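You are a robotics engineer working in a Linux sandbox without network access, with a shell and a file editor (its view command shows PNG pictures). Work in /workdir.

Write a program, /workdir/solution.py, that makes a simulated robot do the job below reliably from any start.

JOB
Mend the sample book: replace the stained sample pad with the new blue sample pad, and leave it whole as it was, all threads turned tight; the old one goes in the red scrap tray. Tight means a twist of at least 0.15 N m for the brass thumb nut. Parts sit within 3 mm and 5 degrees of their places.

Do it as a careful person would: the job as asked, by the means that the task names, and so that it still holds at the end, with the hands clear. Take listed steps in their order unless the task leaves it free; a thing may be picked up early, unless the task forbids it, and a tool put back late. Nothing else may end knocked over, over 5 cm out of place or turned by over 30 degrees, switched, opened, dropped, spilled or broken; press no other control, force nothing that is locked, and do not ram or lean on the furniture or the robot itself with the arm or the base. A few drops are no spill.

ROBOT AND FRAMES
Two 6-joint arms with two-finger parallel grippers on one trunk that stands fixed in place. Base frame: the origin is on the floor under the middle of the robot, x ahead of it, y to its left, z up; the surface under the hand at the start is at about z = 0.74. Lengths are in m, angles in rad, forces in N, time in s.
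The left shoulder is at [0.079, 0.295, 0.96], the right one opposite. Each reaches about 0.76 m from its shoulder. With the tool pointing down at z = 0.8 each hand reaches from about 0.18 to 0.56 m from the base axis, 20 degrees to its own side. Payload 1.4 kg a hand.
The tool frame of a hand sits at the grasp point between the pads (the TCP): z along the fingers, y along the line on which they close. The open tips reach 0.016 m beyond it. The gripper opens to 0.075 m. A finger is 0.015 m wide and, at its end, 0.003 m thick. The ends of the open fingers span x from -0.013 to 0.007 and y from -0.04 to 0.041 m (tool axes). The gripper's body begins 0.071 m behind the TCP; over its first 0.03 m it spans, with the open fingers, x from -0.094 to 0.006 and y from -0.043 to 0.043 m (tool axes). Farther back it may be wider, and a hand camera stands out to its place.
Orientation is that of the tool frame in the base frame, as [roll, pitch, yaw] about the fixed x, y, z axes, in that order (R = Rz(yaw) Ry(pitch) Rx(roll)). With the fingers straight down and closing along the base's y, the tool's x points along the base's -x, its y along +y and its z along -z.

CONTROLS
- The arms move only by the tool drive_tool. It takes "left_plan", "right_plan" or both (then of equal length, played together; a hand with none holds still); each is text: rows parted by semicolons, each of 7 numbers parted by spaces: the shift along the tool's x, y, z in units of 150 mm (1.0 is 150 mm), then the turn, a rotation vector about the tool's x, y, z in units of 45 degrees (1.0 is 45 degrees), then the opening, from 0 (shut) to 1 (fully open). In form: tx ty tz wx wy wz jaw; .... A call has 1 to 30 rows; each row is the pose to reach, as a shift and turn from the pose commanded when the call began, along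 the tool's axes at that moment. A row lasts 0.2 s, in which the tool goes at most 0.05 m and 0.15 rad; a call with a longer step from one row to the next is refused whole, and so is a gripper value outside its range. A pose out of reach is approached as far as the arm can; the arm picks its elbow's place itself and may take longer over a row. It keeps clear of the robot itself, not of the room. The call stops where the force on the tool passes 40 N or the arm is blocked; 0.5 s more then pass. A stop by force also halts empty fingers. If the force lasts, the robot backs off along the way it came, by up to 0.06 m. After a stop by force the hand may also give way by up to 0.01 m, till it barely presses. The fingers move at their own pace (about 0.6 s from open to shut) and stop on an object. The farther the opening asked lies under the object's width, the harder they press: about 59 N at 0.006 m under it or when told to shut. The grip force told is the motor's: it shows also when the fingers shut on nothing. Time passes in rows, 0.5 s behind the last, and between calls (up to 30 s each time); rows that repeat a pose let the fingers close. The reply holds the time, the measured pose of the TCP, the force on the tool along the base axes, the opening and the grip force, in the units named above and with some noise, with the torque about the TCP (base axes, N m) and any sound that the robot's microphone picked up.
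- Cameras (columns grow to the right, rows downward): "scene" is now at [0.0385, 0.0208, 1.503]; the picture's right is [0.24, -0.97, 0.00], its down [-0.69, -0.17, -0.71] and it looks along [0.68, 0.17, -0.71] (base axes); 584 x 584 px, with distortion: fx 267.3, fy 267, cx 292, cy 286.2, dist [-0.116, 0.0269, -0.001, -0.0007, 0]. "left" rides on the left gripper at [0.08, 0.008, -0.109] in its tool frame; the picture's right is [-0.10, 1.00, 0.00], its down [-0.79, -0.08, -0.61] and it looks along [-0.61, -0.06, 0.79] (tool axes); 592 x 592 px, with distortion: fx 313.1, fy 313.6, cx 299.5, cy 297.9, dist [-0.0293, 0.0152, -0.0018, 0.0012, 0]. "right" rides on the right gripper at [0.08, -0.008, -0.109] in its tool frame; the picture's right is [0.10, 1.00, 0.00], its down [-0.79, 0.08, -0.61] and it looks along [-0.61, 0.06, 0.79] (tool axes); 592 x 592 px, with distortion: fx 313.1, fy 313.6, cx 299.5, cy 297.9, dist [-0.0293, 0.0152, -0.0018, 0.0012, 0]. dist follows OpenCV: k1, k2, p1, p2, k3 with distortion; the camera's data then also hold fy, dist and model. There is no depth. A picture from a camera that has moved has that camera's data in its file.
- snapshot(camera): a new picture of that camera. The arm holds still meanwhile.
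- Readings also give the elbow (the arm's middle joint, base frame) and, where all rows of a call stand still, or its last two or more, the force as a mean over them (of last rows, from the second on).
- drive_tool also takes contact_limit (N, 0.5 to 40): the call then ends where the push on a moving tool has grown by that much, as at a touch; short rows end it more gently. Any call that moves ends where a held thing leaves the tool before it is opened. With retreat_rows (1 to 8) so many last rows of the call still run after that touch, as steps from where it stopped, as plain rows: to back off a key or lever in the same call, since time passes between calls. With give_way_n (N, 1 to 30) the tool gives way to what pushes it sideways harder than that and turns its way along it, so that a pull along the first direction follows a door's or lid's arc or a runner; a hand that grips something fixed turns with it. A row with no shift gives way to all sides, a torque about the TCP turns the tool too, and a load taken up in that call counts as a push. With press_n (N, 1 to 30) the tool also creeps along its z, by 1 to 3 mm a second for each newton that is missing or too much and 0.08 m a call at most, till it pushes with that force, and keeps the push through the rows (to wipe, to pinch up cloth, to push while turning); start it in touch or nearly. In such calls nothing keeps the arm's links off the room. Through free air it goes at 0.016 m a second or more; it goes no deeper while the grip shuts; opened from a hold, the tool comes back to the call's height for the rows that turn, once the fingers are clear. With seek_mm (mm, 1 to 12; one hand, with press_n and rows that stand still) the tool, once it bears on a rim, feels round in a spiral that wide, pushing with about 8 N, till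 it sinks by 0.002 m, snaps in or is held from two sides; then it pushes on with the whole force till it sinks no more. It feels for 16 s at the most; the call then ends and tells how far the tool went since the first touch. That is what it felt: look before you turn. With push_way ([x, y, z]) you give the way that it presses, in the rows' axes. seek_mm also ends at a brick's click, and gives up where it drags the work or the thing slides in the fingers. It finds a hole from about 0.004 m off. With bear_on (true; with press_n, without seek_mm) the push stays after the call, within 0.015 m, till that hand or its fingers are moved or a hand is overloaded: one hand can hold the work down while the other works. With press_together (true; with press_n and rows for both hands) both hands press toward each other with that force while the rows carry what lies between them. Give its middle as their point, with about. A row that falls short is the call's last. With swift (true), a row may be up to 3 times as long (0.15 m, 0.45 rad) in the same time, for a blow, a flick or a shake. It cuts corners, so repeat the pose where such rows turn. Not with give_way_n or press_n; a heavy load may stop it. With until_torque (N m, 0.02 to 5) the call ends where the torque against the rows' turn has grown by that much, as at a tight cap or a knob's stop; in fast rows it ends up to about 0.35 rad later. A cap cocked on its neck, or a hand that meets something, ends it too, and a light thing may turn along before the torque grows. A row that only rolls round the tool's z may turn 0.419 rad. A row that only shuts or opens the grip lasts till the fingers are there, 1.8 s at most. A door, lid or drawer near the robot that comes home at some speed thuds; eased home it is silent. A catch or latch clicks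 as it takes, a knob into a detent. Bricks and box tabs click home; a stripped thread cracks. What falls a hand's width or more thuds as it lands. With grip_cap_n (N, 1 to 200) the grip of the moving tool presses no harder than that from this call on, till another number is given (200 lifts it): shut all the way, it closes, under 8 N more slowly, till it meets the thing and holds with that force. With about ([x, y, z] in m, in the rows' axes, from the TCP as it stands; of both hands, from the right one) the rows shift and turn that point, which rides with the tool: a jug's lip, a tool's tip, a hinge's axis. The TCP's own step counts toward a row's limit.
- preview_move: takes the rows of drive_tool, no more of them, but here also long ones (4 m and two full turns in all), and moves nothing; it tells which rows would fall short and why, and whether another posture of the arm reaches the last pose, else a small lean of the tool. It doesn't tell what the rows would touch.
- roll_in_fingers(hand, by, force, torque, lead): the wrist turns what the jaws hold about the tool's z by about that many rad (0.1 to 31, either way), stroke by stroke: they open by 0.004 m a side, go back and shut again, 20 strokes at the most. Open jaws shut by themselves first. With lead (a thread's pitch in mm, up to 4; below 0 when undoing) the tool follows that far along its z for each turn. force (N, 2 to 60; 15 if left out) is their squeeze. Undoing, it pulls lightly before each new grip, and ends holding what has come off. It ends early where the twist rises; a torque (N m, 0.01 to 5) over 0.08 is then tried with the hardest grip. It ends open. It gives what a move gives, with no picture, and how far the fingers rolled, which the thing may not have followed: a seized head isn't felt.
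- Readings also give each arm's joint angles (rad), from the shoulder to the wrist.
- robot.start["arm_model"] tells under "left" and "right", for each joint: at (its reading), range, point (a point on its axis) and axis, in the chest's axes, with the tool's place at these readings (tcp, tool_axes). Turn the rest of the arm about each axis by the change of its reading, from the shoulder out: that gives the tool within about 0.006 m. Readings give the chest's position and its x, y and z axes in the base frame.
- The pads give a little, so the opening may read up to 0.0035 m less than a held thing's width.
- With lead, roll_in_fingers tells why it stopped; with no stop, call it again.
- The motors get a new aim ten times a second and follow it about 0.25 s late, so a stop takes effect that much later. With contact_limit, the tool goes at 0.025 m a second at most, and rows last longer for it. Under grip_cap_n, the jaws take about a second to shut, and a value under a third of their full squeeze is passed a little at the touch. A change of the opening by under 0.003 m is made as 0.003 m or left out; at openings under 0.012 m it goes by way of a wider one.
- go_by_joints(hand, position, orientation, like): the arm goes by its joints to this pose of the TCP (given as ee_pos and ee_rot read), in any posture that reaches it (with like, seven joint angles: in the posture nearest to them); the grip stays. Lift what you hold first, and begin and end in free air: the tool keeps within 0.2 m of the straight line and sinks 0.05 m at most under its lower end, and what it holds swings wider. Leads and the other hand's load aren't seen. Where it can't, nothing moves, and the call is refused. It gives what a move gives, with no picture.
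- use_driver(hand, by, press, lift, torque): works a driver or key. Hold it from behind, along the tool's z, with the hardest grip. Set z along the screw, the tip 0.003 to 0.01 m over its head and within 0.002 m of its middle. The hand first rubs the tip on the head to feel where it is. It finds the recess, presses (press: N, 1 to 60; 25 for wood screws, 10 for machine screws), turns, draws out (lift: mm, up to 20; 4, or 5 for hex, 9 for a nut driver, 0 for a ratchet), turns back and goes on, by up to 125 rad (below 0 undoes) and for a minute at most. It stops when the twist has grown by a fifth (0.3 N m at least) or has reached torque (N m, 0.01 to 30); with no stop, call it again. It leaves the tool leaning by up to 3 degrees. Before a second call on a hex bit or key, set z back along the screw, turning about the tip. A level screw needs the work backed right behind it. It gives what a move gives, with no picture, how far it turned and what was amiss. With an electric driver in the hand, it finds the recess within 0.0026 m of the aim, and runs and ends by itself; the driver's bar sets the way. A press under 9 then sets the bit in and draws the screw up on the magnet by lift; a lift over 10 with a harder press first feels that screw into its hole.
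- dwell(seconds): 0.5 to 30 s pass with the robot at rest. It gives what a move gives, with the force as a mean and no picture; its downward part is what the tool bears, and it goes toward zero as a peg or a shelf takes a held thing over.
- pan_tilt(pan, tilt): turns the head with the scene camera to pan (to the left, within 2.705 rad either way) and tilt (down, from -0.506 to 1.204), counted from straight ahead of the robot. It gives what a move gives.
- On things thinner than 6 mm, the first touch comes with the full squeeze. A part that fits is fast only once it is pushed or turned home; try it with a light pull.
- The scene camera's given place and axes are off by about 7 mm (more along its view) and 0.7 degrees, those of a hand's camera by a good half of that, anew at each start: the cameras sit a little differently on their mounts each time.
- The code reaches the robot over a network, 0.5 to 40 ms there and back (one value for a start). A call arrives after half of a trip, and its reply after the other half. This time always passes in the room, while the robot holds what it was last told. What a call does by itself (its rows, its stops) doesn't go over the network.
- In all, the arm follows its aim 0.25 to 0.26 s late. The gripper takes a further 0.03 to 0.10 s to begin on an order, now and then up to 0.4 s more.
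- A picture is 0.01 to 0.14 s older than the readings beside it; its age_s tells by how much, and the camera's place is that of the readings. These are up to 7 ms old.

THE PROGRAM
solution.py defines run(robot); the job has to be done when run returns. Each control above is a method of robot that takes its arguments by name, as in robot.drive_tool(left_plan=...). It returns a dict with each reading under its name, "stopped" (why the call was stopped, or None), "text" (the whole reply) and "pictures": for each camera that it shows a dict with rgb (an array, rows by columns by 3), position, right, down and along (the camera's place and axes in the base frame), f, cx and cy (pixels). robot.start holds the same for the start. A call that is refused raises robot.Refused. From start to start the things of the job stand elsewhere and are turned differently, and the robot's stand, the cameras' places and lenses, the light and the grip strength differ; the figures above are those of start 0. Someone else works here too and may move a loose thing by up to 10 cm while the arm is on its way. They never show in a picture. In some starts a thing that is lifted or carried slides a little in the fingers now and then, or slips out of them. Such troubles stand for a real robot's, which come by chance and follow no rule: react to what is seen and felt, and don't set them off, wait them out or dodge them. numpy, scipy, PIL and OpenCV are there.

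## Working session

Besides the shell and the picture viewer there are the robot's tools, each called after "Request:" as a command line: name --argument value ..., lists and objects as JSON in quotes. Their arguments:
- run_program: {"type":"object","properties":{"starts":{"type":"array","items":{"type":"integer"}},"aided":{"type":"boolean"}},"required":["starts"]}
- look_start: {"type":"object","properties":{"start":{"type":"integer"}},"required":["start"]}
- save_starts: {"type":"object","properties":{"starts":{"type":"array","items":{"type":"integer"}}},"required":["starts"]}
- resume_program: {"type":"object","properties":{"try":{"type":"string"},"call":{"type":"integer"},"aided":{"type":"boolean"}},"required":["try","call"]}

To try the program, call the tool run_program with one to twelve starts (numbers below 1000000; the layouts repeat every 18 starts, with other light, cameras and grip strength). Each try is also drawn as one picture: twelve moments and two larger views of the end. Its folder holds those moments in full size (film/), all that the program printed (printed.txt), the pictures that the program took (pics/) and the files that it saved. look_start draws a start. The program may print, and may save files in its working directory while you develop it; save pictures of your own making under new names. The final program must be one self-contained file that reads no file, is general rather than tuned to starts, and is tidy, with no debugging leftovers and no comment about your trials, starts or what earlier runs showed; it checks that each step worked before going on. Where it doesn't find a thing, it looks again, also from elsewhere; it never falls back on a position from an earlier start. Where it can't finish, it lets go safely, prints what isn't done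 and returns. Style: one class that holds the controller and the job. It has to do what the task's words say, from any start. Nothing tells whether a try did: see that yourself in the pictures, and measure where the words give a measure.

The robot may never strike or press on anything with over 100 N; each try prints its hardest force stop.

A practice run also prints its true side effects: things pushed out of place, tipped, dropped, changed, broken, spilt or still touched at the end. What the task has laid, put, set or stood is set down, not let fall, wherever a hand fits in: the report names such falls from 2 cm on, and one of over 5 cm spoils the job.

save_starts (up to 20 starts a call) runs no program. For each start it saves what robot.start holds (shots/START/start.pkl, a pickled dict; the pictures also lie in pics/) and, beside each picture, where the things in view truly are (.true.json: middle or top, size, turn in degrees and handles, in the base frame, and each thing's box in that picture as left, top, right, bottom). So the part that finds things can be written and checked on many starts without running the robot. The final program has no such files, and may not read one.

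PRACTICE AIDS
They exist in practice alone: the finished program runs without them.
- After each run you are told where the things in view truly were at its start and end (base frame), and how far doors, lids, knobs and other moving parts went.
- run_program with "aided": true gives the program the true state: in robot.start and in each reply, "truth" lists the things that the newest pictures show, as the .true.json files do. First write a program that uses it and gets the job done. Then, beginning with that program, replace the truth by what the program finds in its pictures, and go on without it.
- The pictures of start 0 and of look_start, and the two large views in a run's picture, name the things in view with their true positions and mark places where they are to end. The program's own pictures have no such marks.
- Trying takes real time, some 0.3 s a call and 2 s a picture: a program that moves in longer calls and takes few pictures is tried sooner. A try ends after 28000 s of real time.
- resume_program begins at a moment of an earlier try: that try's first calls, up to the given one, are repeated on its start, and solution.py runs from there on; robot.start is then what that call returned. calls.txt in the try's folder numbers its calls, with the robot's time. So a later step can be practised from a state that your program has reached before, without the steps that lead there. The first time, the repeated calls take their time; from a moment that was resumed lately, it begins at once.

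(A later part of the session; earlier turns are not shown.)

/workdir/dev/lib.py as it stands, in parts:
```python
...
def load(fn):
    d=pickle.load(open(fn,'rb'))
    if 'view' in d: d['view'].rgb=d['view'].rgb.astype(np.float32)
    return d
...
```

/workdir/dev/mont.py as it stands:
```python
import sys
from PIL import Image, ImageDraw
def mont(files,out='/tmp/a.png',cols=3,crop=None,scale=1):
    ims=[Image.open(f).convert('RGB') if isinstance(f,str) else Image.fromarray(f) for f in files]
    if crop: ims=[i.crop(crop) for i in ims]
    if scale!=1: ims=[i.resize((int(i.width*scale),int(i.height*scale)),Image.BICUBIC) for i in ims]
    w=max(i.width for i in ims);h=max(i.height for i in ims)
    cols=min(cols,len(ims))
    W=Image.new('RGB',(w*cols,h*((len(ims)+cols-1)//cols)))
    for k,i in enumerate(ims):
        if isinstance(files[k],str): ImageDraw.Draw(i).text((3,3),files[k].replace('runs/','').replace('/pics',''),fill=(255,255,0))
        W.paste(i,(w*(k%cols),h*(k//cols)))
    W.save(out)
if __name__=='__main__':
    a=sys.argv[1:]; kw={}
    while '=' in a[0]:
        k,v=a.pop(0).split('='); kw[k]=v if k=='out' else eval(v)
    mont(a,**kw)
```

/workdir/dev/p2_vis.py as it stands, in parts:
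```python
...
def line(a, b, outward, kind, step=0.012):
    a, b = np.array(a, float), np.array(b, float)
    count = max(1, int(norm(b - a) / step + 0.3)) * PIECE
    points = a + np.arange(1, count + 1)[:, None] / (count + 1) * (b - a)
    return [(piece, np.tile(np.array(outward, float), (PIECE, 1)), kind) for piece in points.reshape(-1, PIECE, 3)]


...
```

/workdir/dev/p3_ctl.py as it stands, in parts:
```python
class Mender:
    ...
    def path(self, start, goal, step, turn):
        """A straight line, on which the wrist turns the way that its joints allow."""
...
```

```bash
cd /workdir; cat dev/exp_dis.py; cat dev/exp_ins.py; cat dev/lib.py
```

```text
def travel(m,goal,clear=TABLE+.11):
    h=max(m.aim[2,3],goal[2,3],clear)
    m.move(at_height(m.aim,h),at_height(goal,h),goal)
def see_book(m,book,top,nuts=()):
    f=fit_edges(m.hand_view(),upright(book[:3,3],yaw_of(book)),book_model(top,nuts),doubt_of(.004,.0015,.006,.04,(0,0,top)))
    assert f.share>.3
    return f.pose
def along(m,pose):
    h=yaw_of(pose); az=m.bearing(pose[:3,3])
    return h if abs(wrap(h-az))<=np.pi/2+.1 else h+np.pi
def run(robot):
    sys.stdout=open('log.txt','w',buffering=1)
    m=Mender(Counted(robot)); book=true_pose(m,'sample book')
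    m.calibrate_mount([m.hand_view(robot.start['pictures']['left'])])
    m.park_right_arm()
    book=m.calibrate_joints(book)
    # move the book
    g=hand_pose(book[:3,3]+[0,0,.05],yaw_of(book)); travel(m,raised(g,.03)); book=see_book(m,book,NUT_SEAT,(0,1))
    g=hand_pose(book[:3,3]+[0,0,.05],yaw_of(book)); m.go(g); m.set_jaws(0,40); show(m,'gripped'); held=inv(m.hand())@book
    m.move(raised(g,.015),step=.005); show(m,'lifted')
    book=upright((.38,.19,TABLE),m.bearing(np.array([.38,.19]))-np.pi/2); g=hand_pose(book[:3,3]+[0,0,.05],yaw_of(book))
    m.move(raised(g,.015)); show(m,'over'); m.move(raised(g,-.002),step=.004); show(m,'down'); m.set_jaws(OPEN); m.move(raised(g,.05)); book=see_book(m,book,NUT_SEAT,(0,1))
    spots=[]
    for post in (1,0):
      nut=apply(book,POSTS[post]+[0,0,NUT_SEAT]); az=m.bearing(nut); home=nut.copy(); rise=0
      m.jaw=.045; travel(m,hand_pose(nut+[0,0,.04],az-1.7))
      for i in range(13):
        for k in range(2 if i else 3):
            book=see_book(m,book,NUT_SEAT,(0,1))
            nut=apply(book,POSTS[post]+[0,0,NUT_SEAT+rise])
            g=hand_pose(nut+[0,0,TIP+.003],az-1.7)@frame((.003,0,0))
            if norm((g-m.hand())[:3,3])<.002: break
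            m.go(g)
        m.set_jaws(0,30)
        back=np.r_[(home-nut)[:2]*.8,.0005]
        if i==0:
            m.set_jaws(0,60); push=-.018*np.array([.5*np.cos(az),.5*np.sin(az),1])
            m.move(shifted(g,push),step=.005); show(m,'press')
            for a in np.linspace(-1.7,-1.1,7)[1:]:
                m.move(hand_pose(nut+[0,0,TIP+.003]+push,az+a)@frame((.003,0,0))); show(m,'break')
            m.move(shifted(m.aim,-push),step=.005); m.set_jaws(0,30)
        m.move(*[hand_pose(nut+[0,0,TIP+.003]+back*(a+1.7)/3.4,az+a)@frame((.003,0,0)) for a in np.linspace(-1.7,1.7,29)[(1 if i else 6):]]); rise=min(.005,rise+.0008*3.4/6.283)
        show(m,f'stroke {i}')
        if i==12: break
        m.set_jaws(.045)
        m.move(hand_pose(nut+back*.3+[0,0,TIP+.003],az-1.7)@frame((.003,0,0)))
      checkpoint(m,f'loose{post}',book=book)
      g=m.hand()
      for dz in (4,8,12,16,25):
        m.move(raised(g,dz/1e3),step=.004); show(m,f'up {dz}'); keep(m,f'up{post}_{dz}',book=book)
      spot=np.array([.30,.32+.07*post,TABLE]); spots.append(spot)
      travel(m,hand_pose(spot+[0,0,.04],0)); keep(m,f'held{post}'); m.move(hand_pose(spot+[0,0,.014],0),step=.003); show(m,'down')
      m.set_jaws(.045); keep(m,f'table{post}_0'); m.move(hand_pose(spot+[0,0,.05],0)); keep(m,f'table{post}_1'); show(m,'left')
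    checkpoint(m,'nuts',book=book,spots=spots)
    N=('sample book','front cover','stained sample pad','green sample pad')
    for name,seat,top,spot in(('cover',COVER_SEAT,NUT_SEAT,(.42,.37)),('old',PAD_SEAT,COVER_SEAT,(.3,.03))):
        m.jaw=OPEN; g=hand_pose(book[:3,3]+[0,0,seat+TIP+.002],yaw_of(book)); travel(m,raised(g,.03)); book=see_book(m,book,top); keep(m,name+'_above',book=book)
        g=hand_pose(book[:3,3]+[0,0,seat+TIP+(.001 if name=='cover' else .003)],yaw_of(book)); m.go(g); book=see_book(m,book,top); keep(m,name+'_at',book=book)
        m.set_jaws(0,25); show(m,'gripped',N); g=m.hand()
        for dz in (5,10,20,30,45):
            m.move(raised(g,dz/1e3),step=.004); show(m,f'up {dz}',N)
        keep(m,name+'_up',book=book)
        p=hand_pose((*spot,g[2,3]-seat),m.bearing(np.array(spot))-np.pi/2)
        travel(m,raised(p,.02)); keep(m,name+'_held'); m.move(raised(p,-.004),step=.004); show(m,'down',N); m.set_jaws(OPEN); m.move(raised(p,.05)); keep(m,name+'_table'); show(m,'left',N)
    travel(m,hand_pose(book[:3,3]+[0,0,.08],yaw_of(book))); book=see_book(m,book,PAD_SEAT); keep(m,'open',book=book)
    checkpoint(m,'open',book=book,spots=spots)
def travel(m,goal,clear=TABLE+.11):
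    h=max(m.aim[2,3],goal[2,3],clear)
    m.move(at_height(m.aim,h),at_height(goal,h),goal)
def see_book(m,book,top,nuts=()):
    f=fit_edges(m.hand_view(),upright(book[:3,3],yaw_of(book)),book_model(top,nuts),doubt_of(.004,.0015,.006,.04,(0,0,top)))
    assert f.share>.3
    return f.pose
def along(m,pose):
    h=yaw_of(pose); az=m.bearing(pose[:3,3])
    return h if abs(wrap(h-az))<=np.pi/2+.1 else h+np.pi


def sink(m,held,floor,tname,size):
    c=m.aim; n=0; stuck=0; z=(m.hand()@held)[2,3]; pivot=(c@held)[:3,3]; h0=m.hand()
    for k in range(30):
        r=min(.002+.0007*stuck,.005); top=m.hand()[2,3]; path=[]
        for j in range(22):
            n+=1; a=r*np.sin(n*.55)
            path.append(at_height(shifted(upright(pivot,.015*np.sin(n*.37))@frame(-pivot)@c,(a*np.cos(n*.13),a*np.sin(n*.13),0)),top-.001-(.002 if stuck else .004)*j/21))
        m.drive(path); z,was=(m.hand()@held)[2,3],z
        stuck=stuck+1 if was-z<.001 else 0
        t=min([t for t in m.state['truth'] if t['name']==tname],key=lambda t:norm(t['centre']-m.hand()[:3,3]))
        print(f"{z*1e3-740:.1f}"+(f"t{t['tilt']}" if t['tilt']>1 else ''),end=' ')
        if z<floor+.0015: break
    print()
def run(robot):
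    sys.stdout=open('log.txt','w',buffering=1)
    m,o=restore(robot,'012_start10','open'); book=o.book
    for name,tname,seat,size,shape,at,offs in(('pad','stained sample pad',PAD_SEAT,PAD,pad_model(YELLOW),(.301,.03,-138),[(0,0),(2,0),(-2,0),(0,2),(0,-2),(0,0)]),
                                       ('cover','front cover',COVER_SEAT,COVER,cover_model,(.42,.372,-80),[(2,0),(0,2),(0,0)])):
        N=('sample book',tname)
        p=upright((*at[:2],TABLE),np.radians(at[2])); m.jaw=OPEN
        for dz in (.04,0,0):
            g=hand_pose(p[:3,3]+[0,0,TIP+.002+dz],yaw_of(p)); travel(m,g) if dz else m.go(g)
            p=fit_edges(m.hand_view(),p,shape,doubt_of(.004,.0015,.006,.04)).pose
        m.set_jaws(0,200); held=inv(m.hand())@p; m.move(raised(g,.04))
        for i,off in enumerate(offs):
            over=upright(book[:3,3]+[0,0,POST_TOP+.014],yaw_of(book))
            g=over@frame((.02,-.025,0))@inv(held); m.move(at_height(m.aim,g[2,3]),step=.004); travel(m,g,0)
            v=m.hand_view(); held=inv(m.hand())@fit_edges(v,m.hand()@held,shape,np.diag(np.array([.002,.001,.001,.003,.04,.01])**2)).pose
            v.hidden|=hull_mask(v,v.hand@held,[box_corners((-size[0],-size[1],0),size)])
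            book=fit_edges(v,upright((*book[:2,3],TABLE),yaw_of(book)),book_model(seat),doubt_of(.003,.0005,.004,.03,(0,0,seat))).pose
            over=upright(book[:3,3]+[0,0,POST_TOP+.003],yaw_of(book))@frame((off[0]/1e3,off[1]/1e3,0))
            g=over@inv(held); m.move(raised(g,.008),g,step=.008); m.settle(g,(.0005,.0005,.003)); show(m,f'over {off}',N)
            sink(m,held,TABLE+seat,tname,size[2]); show(m,'down',N)
        m.move(raised(m.hand(),-.002)); m.set_jaws(OPEN); m.move(raised(g,.02)); book=see_book(m,book,seat+size[2] if name=='pad' else NUT_SEAT)
    checkpoint(m,'covered',book=book,spots=o.spots)
    p=frame(o.spots[0]); m.jaw=.045
    for dz in (.03,0,0):
        g=hand_pose(p[:3,3]+[0,0,TIP+.003+dz],0)@frame((.003,0,0)); travel(m,g) if dz else m.go(g)
        p=fit_edges(m.hand_view(),at_height(p,TABLE),nut_model,doubt_of(.004,.0003,.002,.001)).pose
    m.set_jaws(0,30); p=fit_edges(m.hand_view(),at_height(p,TABLE),nut_model,doubt_of(.002,.0003,.002,.001)).pose; held=inv(m.hand())@p; print('held',held[:3,3]*1e3)
    for off in [(0,0),(1,0),(-1,0),(0,1),(0,-1),(2,0),(-2,0),(0,2),(0,-2),(0,0)]:
        post=apply(book,POSTS[1]+[0,0,POST_TOP]); az=m.bearing(post)
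        g=hand_pose(post+[0,0,.012],az+1.7)@frame(-held[:3,3]); m.move(at_height(m.aim,g[2,3]),step=.004); travel(m,g,0)
        v=m.hand_view(); f=fit_edges(v,m.hand()@held,nut_model,doubt_of(.002,.0003,.002,.001)); held=inv(m.hand())@f.pose; print('held',held[:3,3]*1e3)
        v.hidden|=hull_mask(v,v.hand@held,[box_corners((-.012,-.012,0),(.012,.012,.014))])
        book=fit_edges(v,upright((*book[:2,3],TABLE),yaw_of(book)),book_model(NUT_SEAT),doubt_of(.003,.001,.004,.03,(0,0,seat))).pose
        post=apply(book,POSTS[1]+[off[0]/1e3,off[1]/1e3,POST_TOP])
        g=hand_pose(post+[0,0,.003],az+1.7)@frame(-held[:3,3]); m.move(g,step=.004); m.settle(g,(.0005,.0005,.003)); show(m,f'over {off}')
        sink(m,held,TABLE+POST_TOP-.004,'brass thumb nut',.014); show(m,'down')
    checkpoint(m,'nut_on',book=book,spots=o.spots,held=held)
import sys,pickle,glob,json,os,re; sys.path.insert(0,'/workdir/dev')
exec(open('/workdir/dev/p1_geom.py').read()+open('/workdir/dev/p2_vis.py').read())
from mont import mont
np.set_printoptions(precision=3,suppress=True,linewidth=200)
def load(fn):
    d=pickle.load(open(fn,'rb'))
    if 'view' in d: d['view'].rgb=d['view'].rgb.astype(np.float32)
    return d
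def ortho(view,pose,hx,hy,res=.0002,z=0):
    x,y=np.meshgrid(np.arange(-hx,hx,res),np.arange(hy,-hy,-res))
    return sample(view.rgb,project(view,np.stack([x,y,0*x+z],-1),pose)).clip(0,255).astype(np.uint8)
```

```bash
cd /workdir; cat dev/mont.py dev/fits.py; cat shots/0/pics/*scene*.true.json | head -c 5000; echo; python3 -c "
import pickle
s=pickle.load(open('shots/0/start.pkl','rb'))
print(s.keys()); print(s['arm_model'])"
```

```text
import sys
from PIL import Image, ImageDraw
def mont(files,out='/tmp/a.png',cols=3,crop=None,scale=1):
    ims=[Image.open(f).convert('RGB') if isinstance(f,str) else Image.fromarray(f) for f in files]
    if crop: ims=[i.crop(crop) for i in ims]
    if scale!=1: ims=[i.resize((int(i.width*scale),int(i.height*scale)),Image.BICUBIC) for i in ims]
    w=max(i.width for i in ims);h=max(i.height for i in ims)
    cols=min(cols,len(ims))
    W=Image.new('RGB',(w*cols,h*((len(ims)+cols-1)//cols)))
    for k,i in enumerate(ims):
        if isinstance(files[k],str): ImageDraw.Draw(i).text((3,3),files[k].replace('runs/','').replace('/pics',''),fill=(255,255,0))
        W.paste(i,(w*(k%cols),h*(k//cols)))
    W.save(out)
if __name__=='__main__':
    a=sys.argv[1:]; kw={}
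    while '=' in a[0]:
        k,v=a.pop(0).split('='); kw[k]=v if k=='out' else eval(v)
    mont(a,**kw)
"""crops round fits: fits.py dir half scale cols [raw] n n n"""
import sys,pickle,numpy as np,cv2
sys.path.insert(0,'dev')
from mont import mont
exec(open('dev/p1_geom.py').read()+open('dev/p2_vis.py').read())
d,half,scale,cols=sys.argv[1],int(sys.argv[2]),float(sys.argv[3]),int(sys.argv[4]); ims=[]; raw=False
for n in sys.argv[5:]:
    if n=='raw': raw=not raw; continue
    if not n.isdigit(): d=n; continue
    f=pickle.load(open(f'runs/{d}/fit{int(n):03d}.pkl','rb')); im=cv2.imread(f'runs/{d}/fit{int(n):03d}.jpg')[...,::-1]
    if raw: im=cv2.resize(f['view'].rgb,None,fx=2,fy=2,interpolation=cv2.INTER_CUBIC)
    u,v=(project(f['view'],np.array([0,0,.04 if f['name']=='book' else .007]),f['pose']).clip(half,im.shape[0]//2-half)*2).astype(int)
    im=cv2.resize(im[v-2*half:v+2*half,u-2*half:u+2*half],None,fx=scale/2,fy=scale/2,interpolation=cv2.INTER_AREA if scale<2 else cv2.INTER_CUBIC)
    im=(255*(im/255)**.8).astype(np.uint8)
    cv2.putText(im,d[4:]+' '+n,(3,14),0,.5,(255,255,0)); ims.append(im)
mont(ims,cols=cols)
{"time_s": 0.0, "things": [{"name": "sample book", "centre": [0.473, 0.164, 0.77], "size": [0.15, 0.058, 0.06], "yaw": -143.0, "tilt": 0, "foot_top_z": [0.74, 0.8], "box": [267, 334, 301, 372]}, {"name": "red sample pad", "centre": [0.473, 0.164, 0.754], "size": [0.148, 0.056, 0.012], "yaw": -143.0, "tilt": 0, "foot_top_z": [0.748, 0.76], "box": [267, 333, 301, 371]}, {"name": "green sample pad", "centre": [0.473, 0.164, 0.766], "size": [0.148, 0.056, 0.012], "yaw": -143.0, "tilt": 0, "foot_top_z": [0.76, 0.772], "box": [267, 332, 301, 369]}, {"name": "blue sample pad", "centre": [0.632, 0.442, 0.752], "size": [0.148, 0.056, 0.012], "yaw": 113.0, "tilt":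 13, "foot_top_z": [0.74, 0.764], "box": [205, 294, 229, 308]}, {"name": "front cover", "centre": [0.473, 0.164, 0.788], "size": [0.15, 0.058, 0.008], "yaw": -143.0, "tilt": 0, "foot_top_z": [0.784, 0.792], "box": [267, 321, 301, 365]}, {"name": "brass thumb nut", "centre": [0.522, 0.182, 0.799], "size": [0.025, 0.025, 0.014], "yaw": -143.0, "tilt": 0, "foot_top_z": [0.792, 0.806], "box": [278, 323, 285, 331]}, {"name": "brass thumb nut", "centre": [0.443, 0.121, 0.799], "size": [0.025, 0.025, 0.014], "yaw": -143.0, "tilt": 0, "foot_top_z": [0.792, 0.806], "box": [290, 347, 299, 355]}, {"name": "stained sample pad", "centre": [0.473, 0.164, 0.778], "size": [0.148, 0.056, 0.012], "yaw": -143.0, "tilt": 0, "foot_top_z": [0.772, 0.784], "box": [267, 331, 301, 367]}, {"name": "scrap tray", "top": [0.559, -0.14, 0.744], "size": [0.234, 0.164], "yaw": -87.0}, {"name": "red scrap tray", "centre": [0.559, -0.14, 0.755], "size": [0.24, 0.17, 0.03], "yaw": -87.0, "tilt": 0, "foot_top_z": [0.74, 0.77], "box": [342, 328, 420, 373]}, {"name": "spare pad board", "centre": [0.559, 0.378, 0.746], "size": [0.2, 0.1, 0.012], "yaw": -76.0, "tilt": 0, "foot_top_z": [0.74, 0.752], "box": [203, 307, 261, 330]}]}
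dict_keys(['stopped', 'text', 'time', 'left_ee_pos', 'left_ee_rot', 'left_contact_force', 'left_ft_torque', 'left_opening', 'left_grip_force', 'left_joint angles', 'left_elbow', 'right_ee_pos', 'right_ee_rot', 'right_contact_force', 'right_ft_torque', 'right_opening', 'right_grip_force', 'right_joint angles', 'right_elbow', 'chest position', 'chest axes', 'head pan, tilt', 'pictures', 'arm_model'])
{'left': {'at': [0.26075, 0.20508, 0.00017, 1.57673, 1.35612, 1.56416, 0.26162], 'range': [[-2.58309, 3.01942], [-1.53589, 2.05949], [0.0, 0.0], [0.03491, 3.05433], [-1.53589, 1.53589], [0.03491, 3.10669], [-2.05949, 2.05949]], 'point': [[0.06, 0.3, -0.0409], [0.0793, 0.2948, 0.0], [0.0793, 0.2948, 0.0], [0.1313, 0.281, 0.2585], [0.3749, 0.216, 0.2658], [0.4133, 0.2057, 0.192], [0.3752, 0.2156, 0.1565]], 'axis': [[0.0, 0.0, -1.0], [0.2578, 0.9662, 0.0], [0.0, 0.0, 0.0], [0.2578, 0.9662, 0.0], [0.2578, 0.9662, 0.0], [0.9662, -0.2578, 0.0037], [-0.0019, 0.0074, 1.0]], 'slides': [False, False, False, False, False, False, False], 'tcp': [0.3315, 0.2146, 0.0254], 'tool_axes': [[-1.0, -0.0008, -0.0019], [-0.0008, 1.0, -0.0074], [0.0019, -0.0074, -1.0]]}, 'right': {'at': [0.77336, 0.30508, 0.0, 1.56608, 1.26414, 1.56382, 0.77213], 'range': [[-2.58309, 3.01942], [-1.53589, 2.05949], [0.0, 0.0], [0.03491, 3.05433], [-1.53589, 1.53589], [0.03491, 3.10669], [-2.05949, 2.05949]], 'point': [[0.06, -0.3, -0.0409], [0.0743, -0.286, 0.0], [0.0743, -0.286, 0.0], [0.1311, -0.2306, 0.2518], [0.3112, -0.0547, 0.2366], [0.3398, -0.0268, 0.1629], [0.3116, -0.0541, 0.1273]], 'axis': [[0.0, 0.0, 1.0], [-0.6985, 0.7156, 0.0], [0.0, 0.0, 0.0], [-0.6985, 0.7156, 0.0], [-0.6985, 0.7156, 0.0], [-0.7156, -0.6985, -0.0063], [-0.0004, 0.0094, -1.0]], 'slides': [False, False, False, False, False, False, False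], 'tcp': [0.2675, -0.0529, -0.0037], 'tool_axes': [[-1.0, -0.0013, 0.0004], [-0.0013, 1.0, 0.0094], [-0.0004, 0.0094, -1.0]]}}
```

View /workdir/start0/pics/000_scene.png

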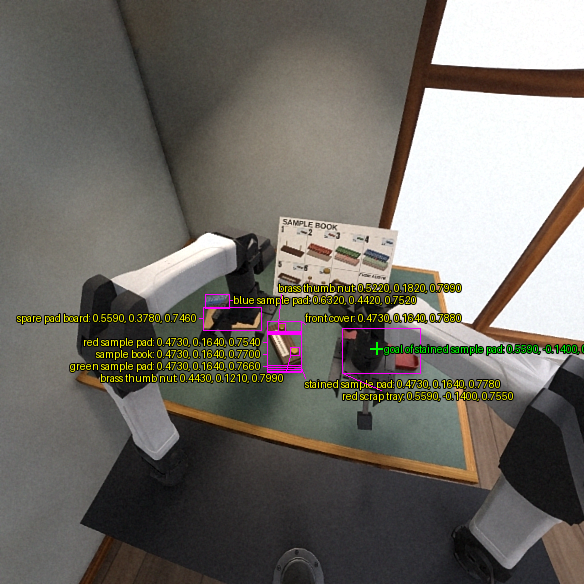

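```bash
cd /workdir; cat > dev/lay.py <<'E'
import json,glob,numpy as np,cv2,sys
sys.path.insert(0,'dev')
from mont import mont
def things(s):
    T={}
    for f in glob.glob(f'shots/{s}/pics/*.true.json'):
        for t in json.load(open(f))['things']:
            T.setdefault(t['name'],t)
    return T
if __name__=='__main__':
  ims=[]
  for s in range(18):
    T=things(s); S=330
    im=np.full((int(.75*S),int(1.1*S),3),255,np.uint8)
    P=lambda x,y:(int((.68-y)*S),int((.85-x)*S))
    for n,c in(('spare pad board',(200,150,50)),('blue sample pad',(0,0,255)),('sample book',(90,50,20)),('red scrap tray',(255,0,0))):
        t=T[n]; a=np.radians(t['yaw']); R=np.array([[np.cos(a),-np.sin(a)],[np.sin(a),np.cos(a)]])
        pts=[t['centre'][:2]+R@(np.array(k)*t['size'][:2]/2) for k in((1,1),(1,-1),(-1,-1),(-1,1))]
        cv2.polylines(im,[np.array([P(*p) for p in pts])],True,c,1,cv2.LINE_AA)
        if n in('blue sample pad','sample book'): cv2.line(im,P(*pts[0]),P(*pts[3]),c,3)
    for y in(.3,-.3):
        for r in(.49,.6): cv2.circle(im,P(.06,y),int(r*S),(200,200,200),1)
    cv2.putText(im,str(s),(5,20),0,.6,(0,0,0)); cv2.line(im,P(.22,.68),P(.22,-.5),(255,160,0)); cv2.line(im,P(.2,0),P(.24,0),(0,0,0))
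    ims.append(im)
    print(s,*[f"{n[:5]} {T[n]['centre']} {T[n]['yaw']:.0f} {T[n]['tilt']}" for n in('sample book','blue sample pad','spare pad board','red scrap tray')],sep=' | ')
  mont(ims,cols=4)
E
python3 dev/lay.py
```

```text
0 | sampl [0.473, 0.164, 0.77] -143 0 | blue  [0.632, 0.442, 0.752] 113 13 | spare [0.559, 0.378, 0.746] -76 0 | red s [0.559, -0.14, 0.755] -87 0
1 | sampl [0.544, 0.118, 0.77] -137 0 | blue  [0.603, 0.295, 0.758] -55 0 | spare [0.596, 0.343, 0.746] -107 0 | red s [0.565, -0.107, 0.755] -81 0Traceback (most recent call last):
  File "/workdir/dev/lay.py", line 17, in <module>
    t=T[n]; a=np.radians(t['yaw']); R=np.array([[np.cos(a),-np.sin(a)],[np.sin(a),np.cos(a)]])
      ~^^^
KeyError: 'spare pad board'
```

View /tmp/a.png

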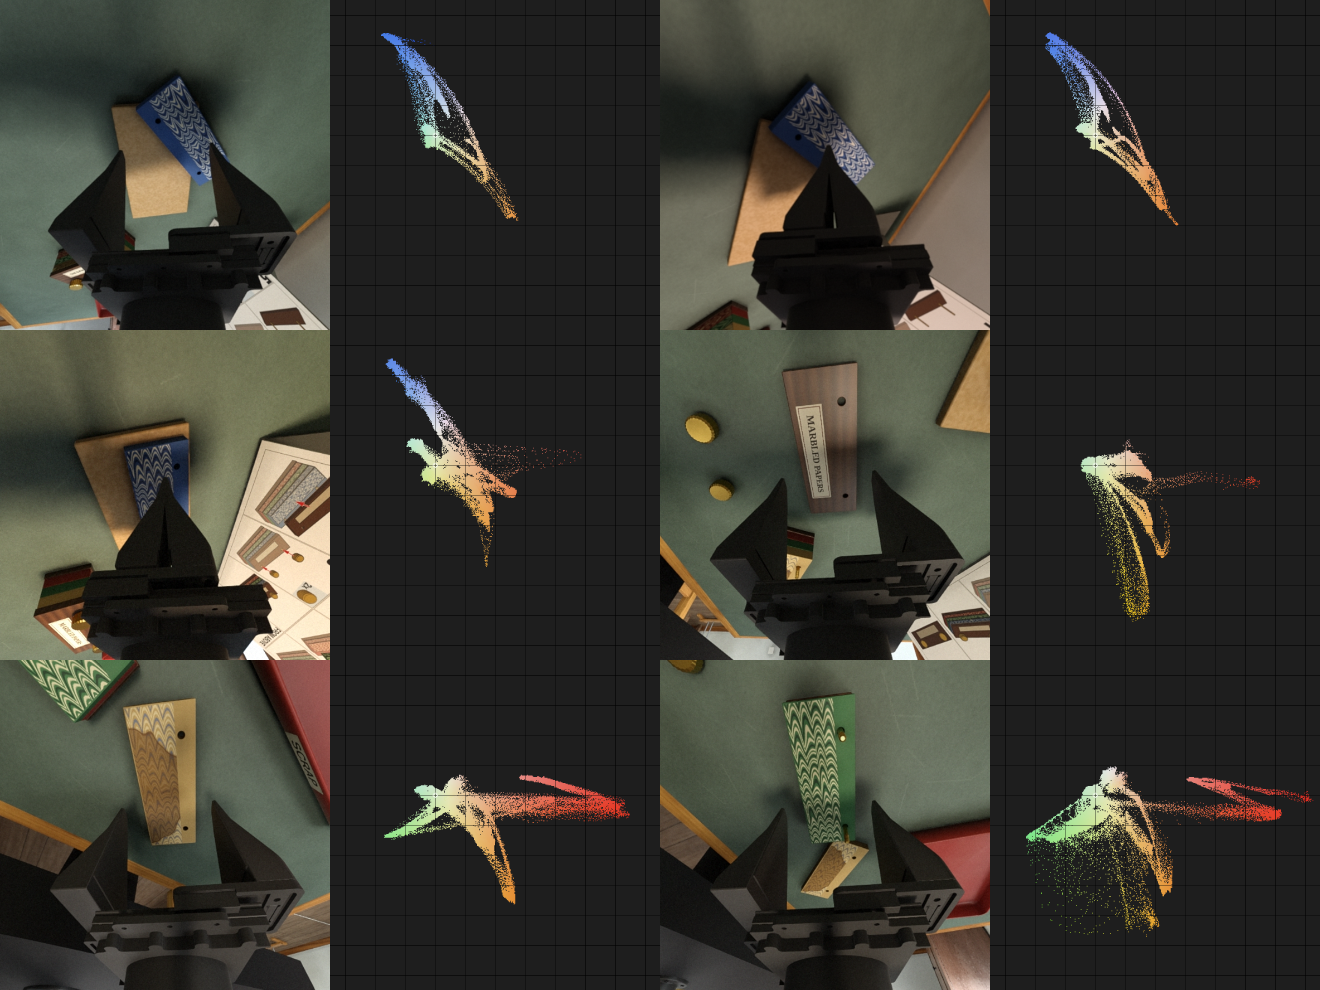

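```bash
cd /workdir; sed -i "s/        t=T\[n\]; a=/        if n not in T: continue\n        t=T[n]; a=/; s/'spare pad board','red scrap tray')\],sep/'spare pad board','red scrap tray') if n in T],sep/" dev/lay.py; python3 dev/lay.py
```

```text
0 | sampl [0.473, 0.164, 0.77] -143 0 | blue  [0.632, 0.442, 0.752] 113 13 | spare [0.559, 0.378, 0.746] -76 0 | red s [0.559, -0.14, 0.755] -87 0
1 | sampl [0.544, 0.118, 0.77] -137 0 | blue  [0.603, 0.295, 0.758] -55 0 | spare [0.596, 0.343, 0.746] -107 0 | red s [0.565, -0.107, 0.755] -81 0
2 | sampl [0.514, 0.093, 0.77] -127 0 | blue  [0.592, 0.324, 0.758] -169 0 | red s [0.534, -0.151, 0.755] -77 0
3 | sampl [0.516, 0.134, 0.77] -104 0 | blue  [0.638, 0.456, 0.758] 1 0 | red s [0.583, -0.134, 0.755] -115 0
4 | sampl [0.552, 0.236, 0.77] -146 0 | blue  [0.672, 0.597, 0.758] 151 0 | red s [0.631, 0.004, 0.755] -81 0
5 | sampl [0.467, 0.199, 0.77] -52 0 | blue  [0.554, 0.514, 0.758] -130 0 | spare [0.534, 0.45, 0.746] -82 0 | red s [0.485, -0.065, 0.755] -105 0
6 | sampl [0.528, 0.142, 0.77] -105 0 | blue  [0.644, 0.435, 0.758] -6 0 | spare [0.597, 0.353, 0.746] -105 0 | red s [0.638, -0.092, 0.755] -93 0
7 | sampl [0.495, 0.141, 0.77] -82 0 | blue  [0.545, 0.324, 0.758] 98 0 | spare [0.53, 0.372, 0.746] -76 0 | red s [0.534, -0.18, 0.755] -115 0
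8 | sampl [0.512, 0.101, 0.77] -96 0 | blue  [0.657, 0.252, 0.758] -91 0 | spare [0.642, 0.236, 0.746] -90 0 | red s [0.591, -0.194, 0.755] -62 0
9 | sampl [0.557, 0.114, 0.77] -125 0 | blue  [0.494, 0.287, 0.758] -83 0 | spare [0.484, 0.386, 0.746] -90 0 | red s [0.499, -0.152, 0.755] -117 0
10 | sampl [0.421, 0.186, 0.77] -100 0 | blue  [0.588, 0.508, 0.758] -109 0 | spare [0.569, 0.51, 0.746] -92 0 | red s [0.481, -0.068, 0.755] -100 0
11 | sampl [0.524, 0.238, 0.77] -43 0 | blue  [0.523, 0.393, 0.758] -29 0 | spare [0.512, 0.429, 0.746] -89 0 | red s [0.484, -0.058, 0.755] -84 0
12 | sampl [0.505, 0.163, 0.77] -74 0 | blue  [0.599, 0.358, 0.758] -93 0 | spare [0.547, 0.38, 0.746] -82 0 | red s [0.556, -0.128, 0.755] -93 0
13 | sampl [0.522, 0.1, 0.77] -124 0 | blue  [0.645, 0.417, 0.758] -173 9 | red s [0.609, -0.151, 0.755] -65 0
14 | sampl [0.533, 0.109, 0.77] -67 0 | blue  [0.639, 0.277, 0.758] -135 0 | red s [0.602, -0.127, 0.755] -84 0
15 | sampl [0.47, 0.135, 0.77] -36 0 | blue  [0.561, 0.314, 0.758] 143 0 | spare [0.542, 0.362, 0.746] -67 0 | red s [0.506, -0.126, 0.755] -64 0
16 | sampl [0.511, 0.114, 0.77] -79 0 | blue  [0.67, 0.317, 0.758] 41 0 | red s [0.612, -0.145, 0.755] -72 0
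17 | sampl [0.452, 0.178, 0.77] -92 0 | blue  [0.502, 0.372, 0.758] 69 0 | spare [0.482, 0.385, 0.746] -110 0 | red s [0.499, -0.16, 0.755] -68 0
```

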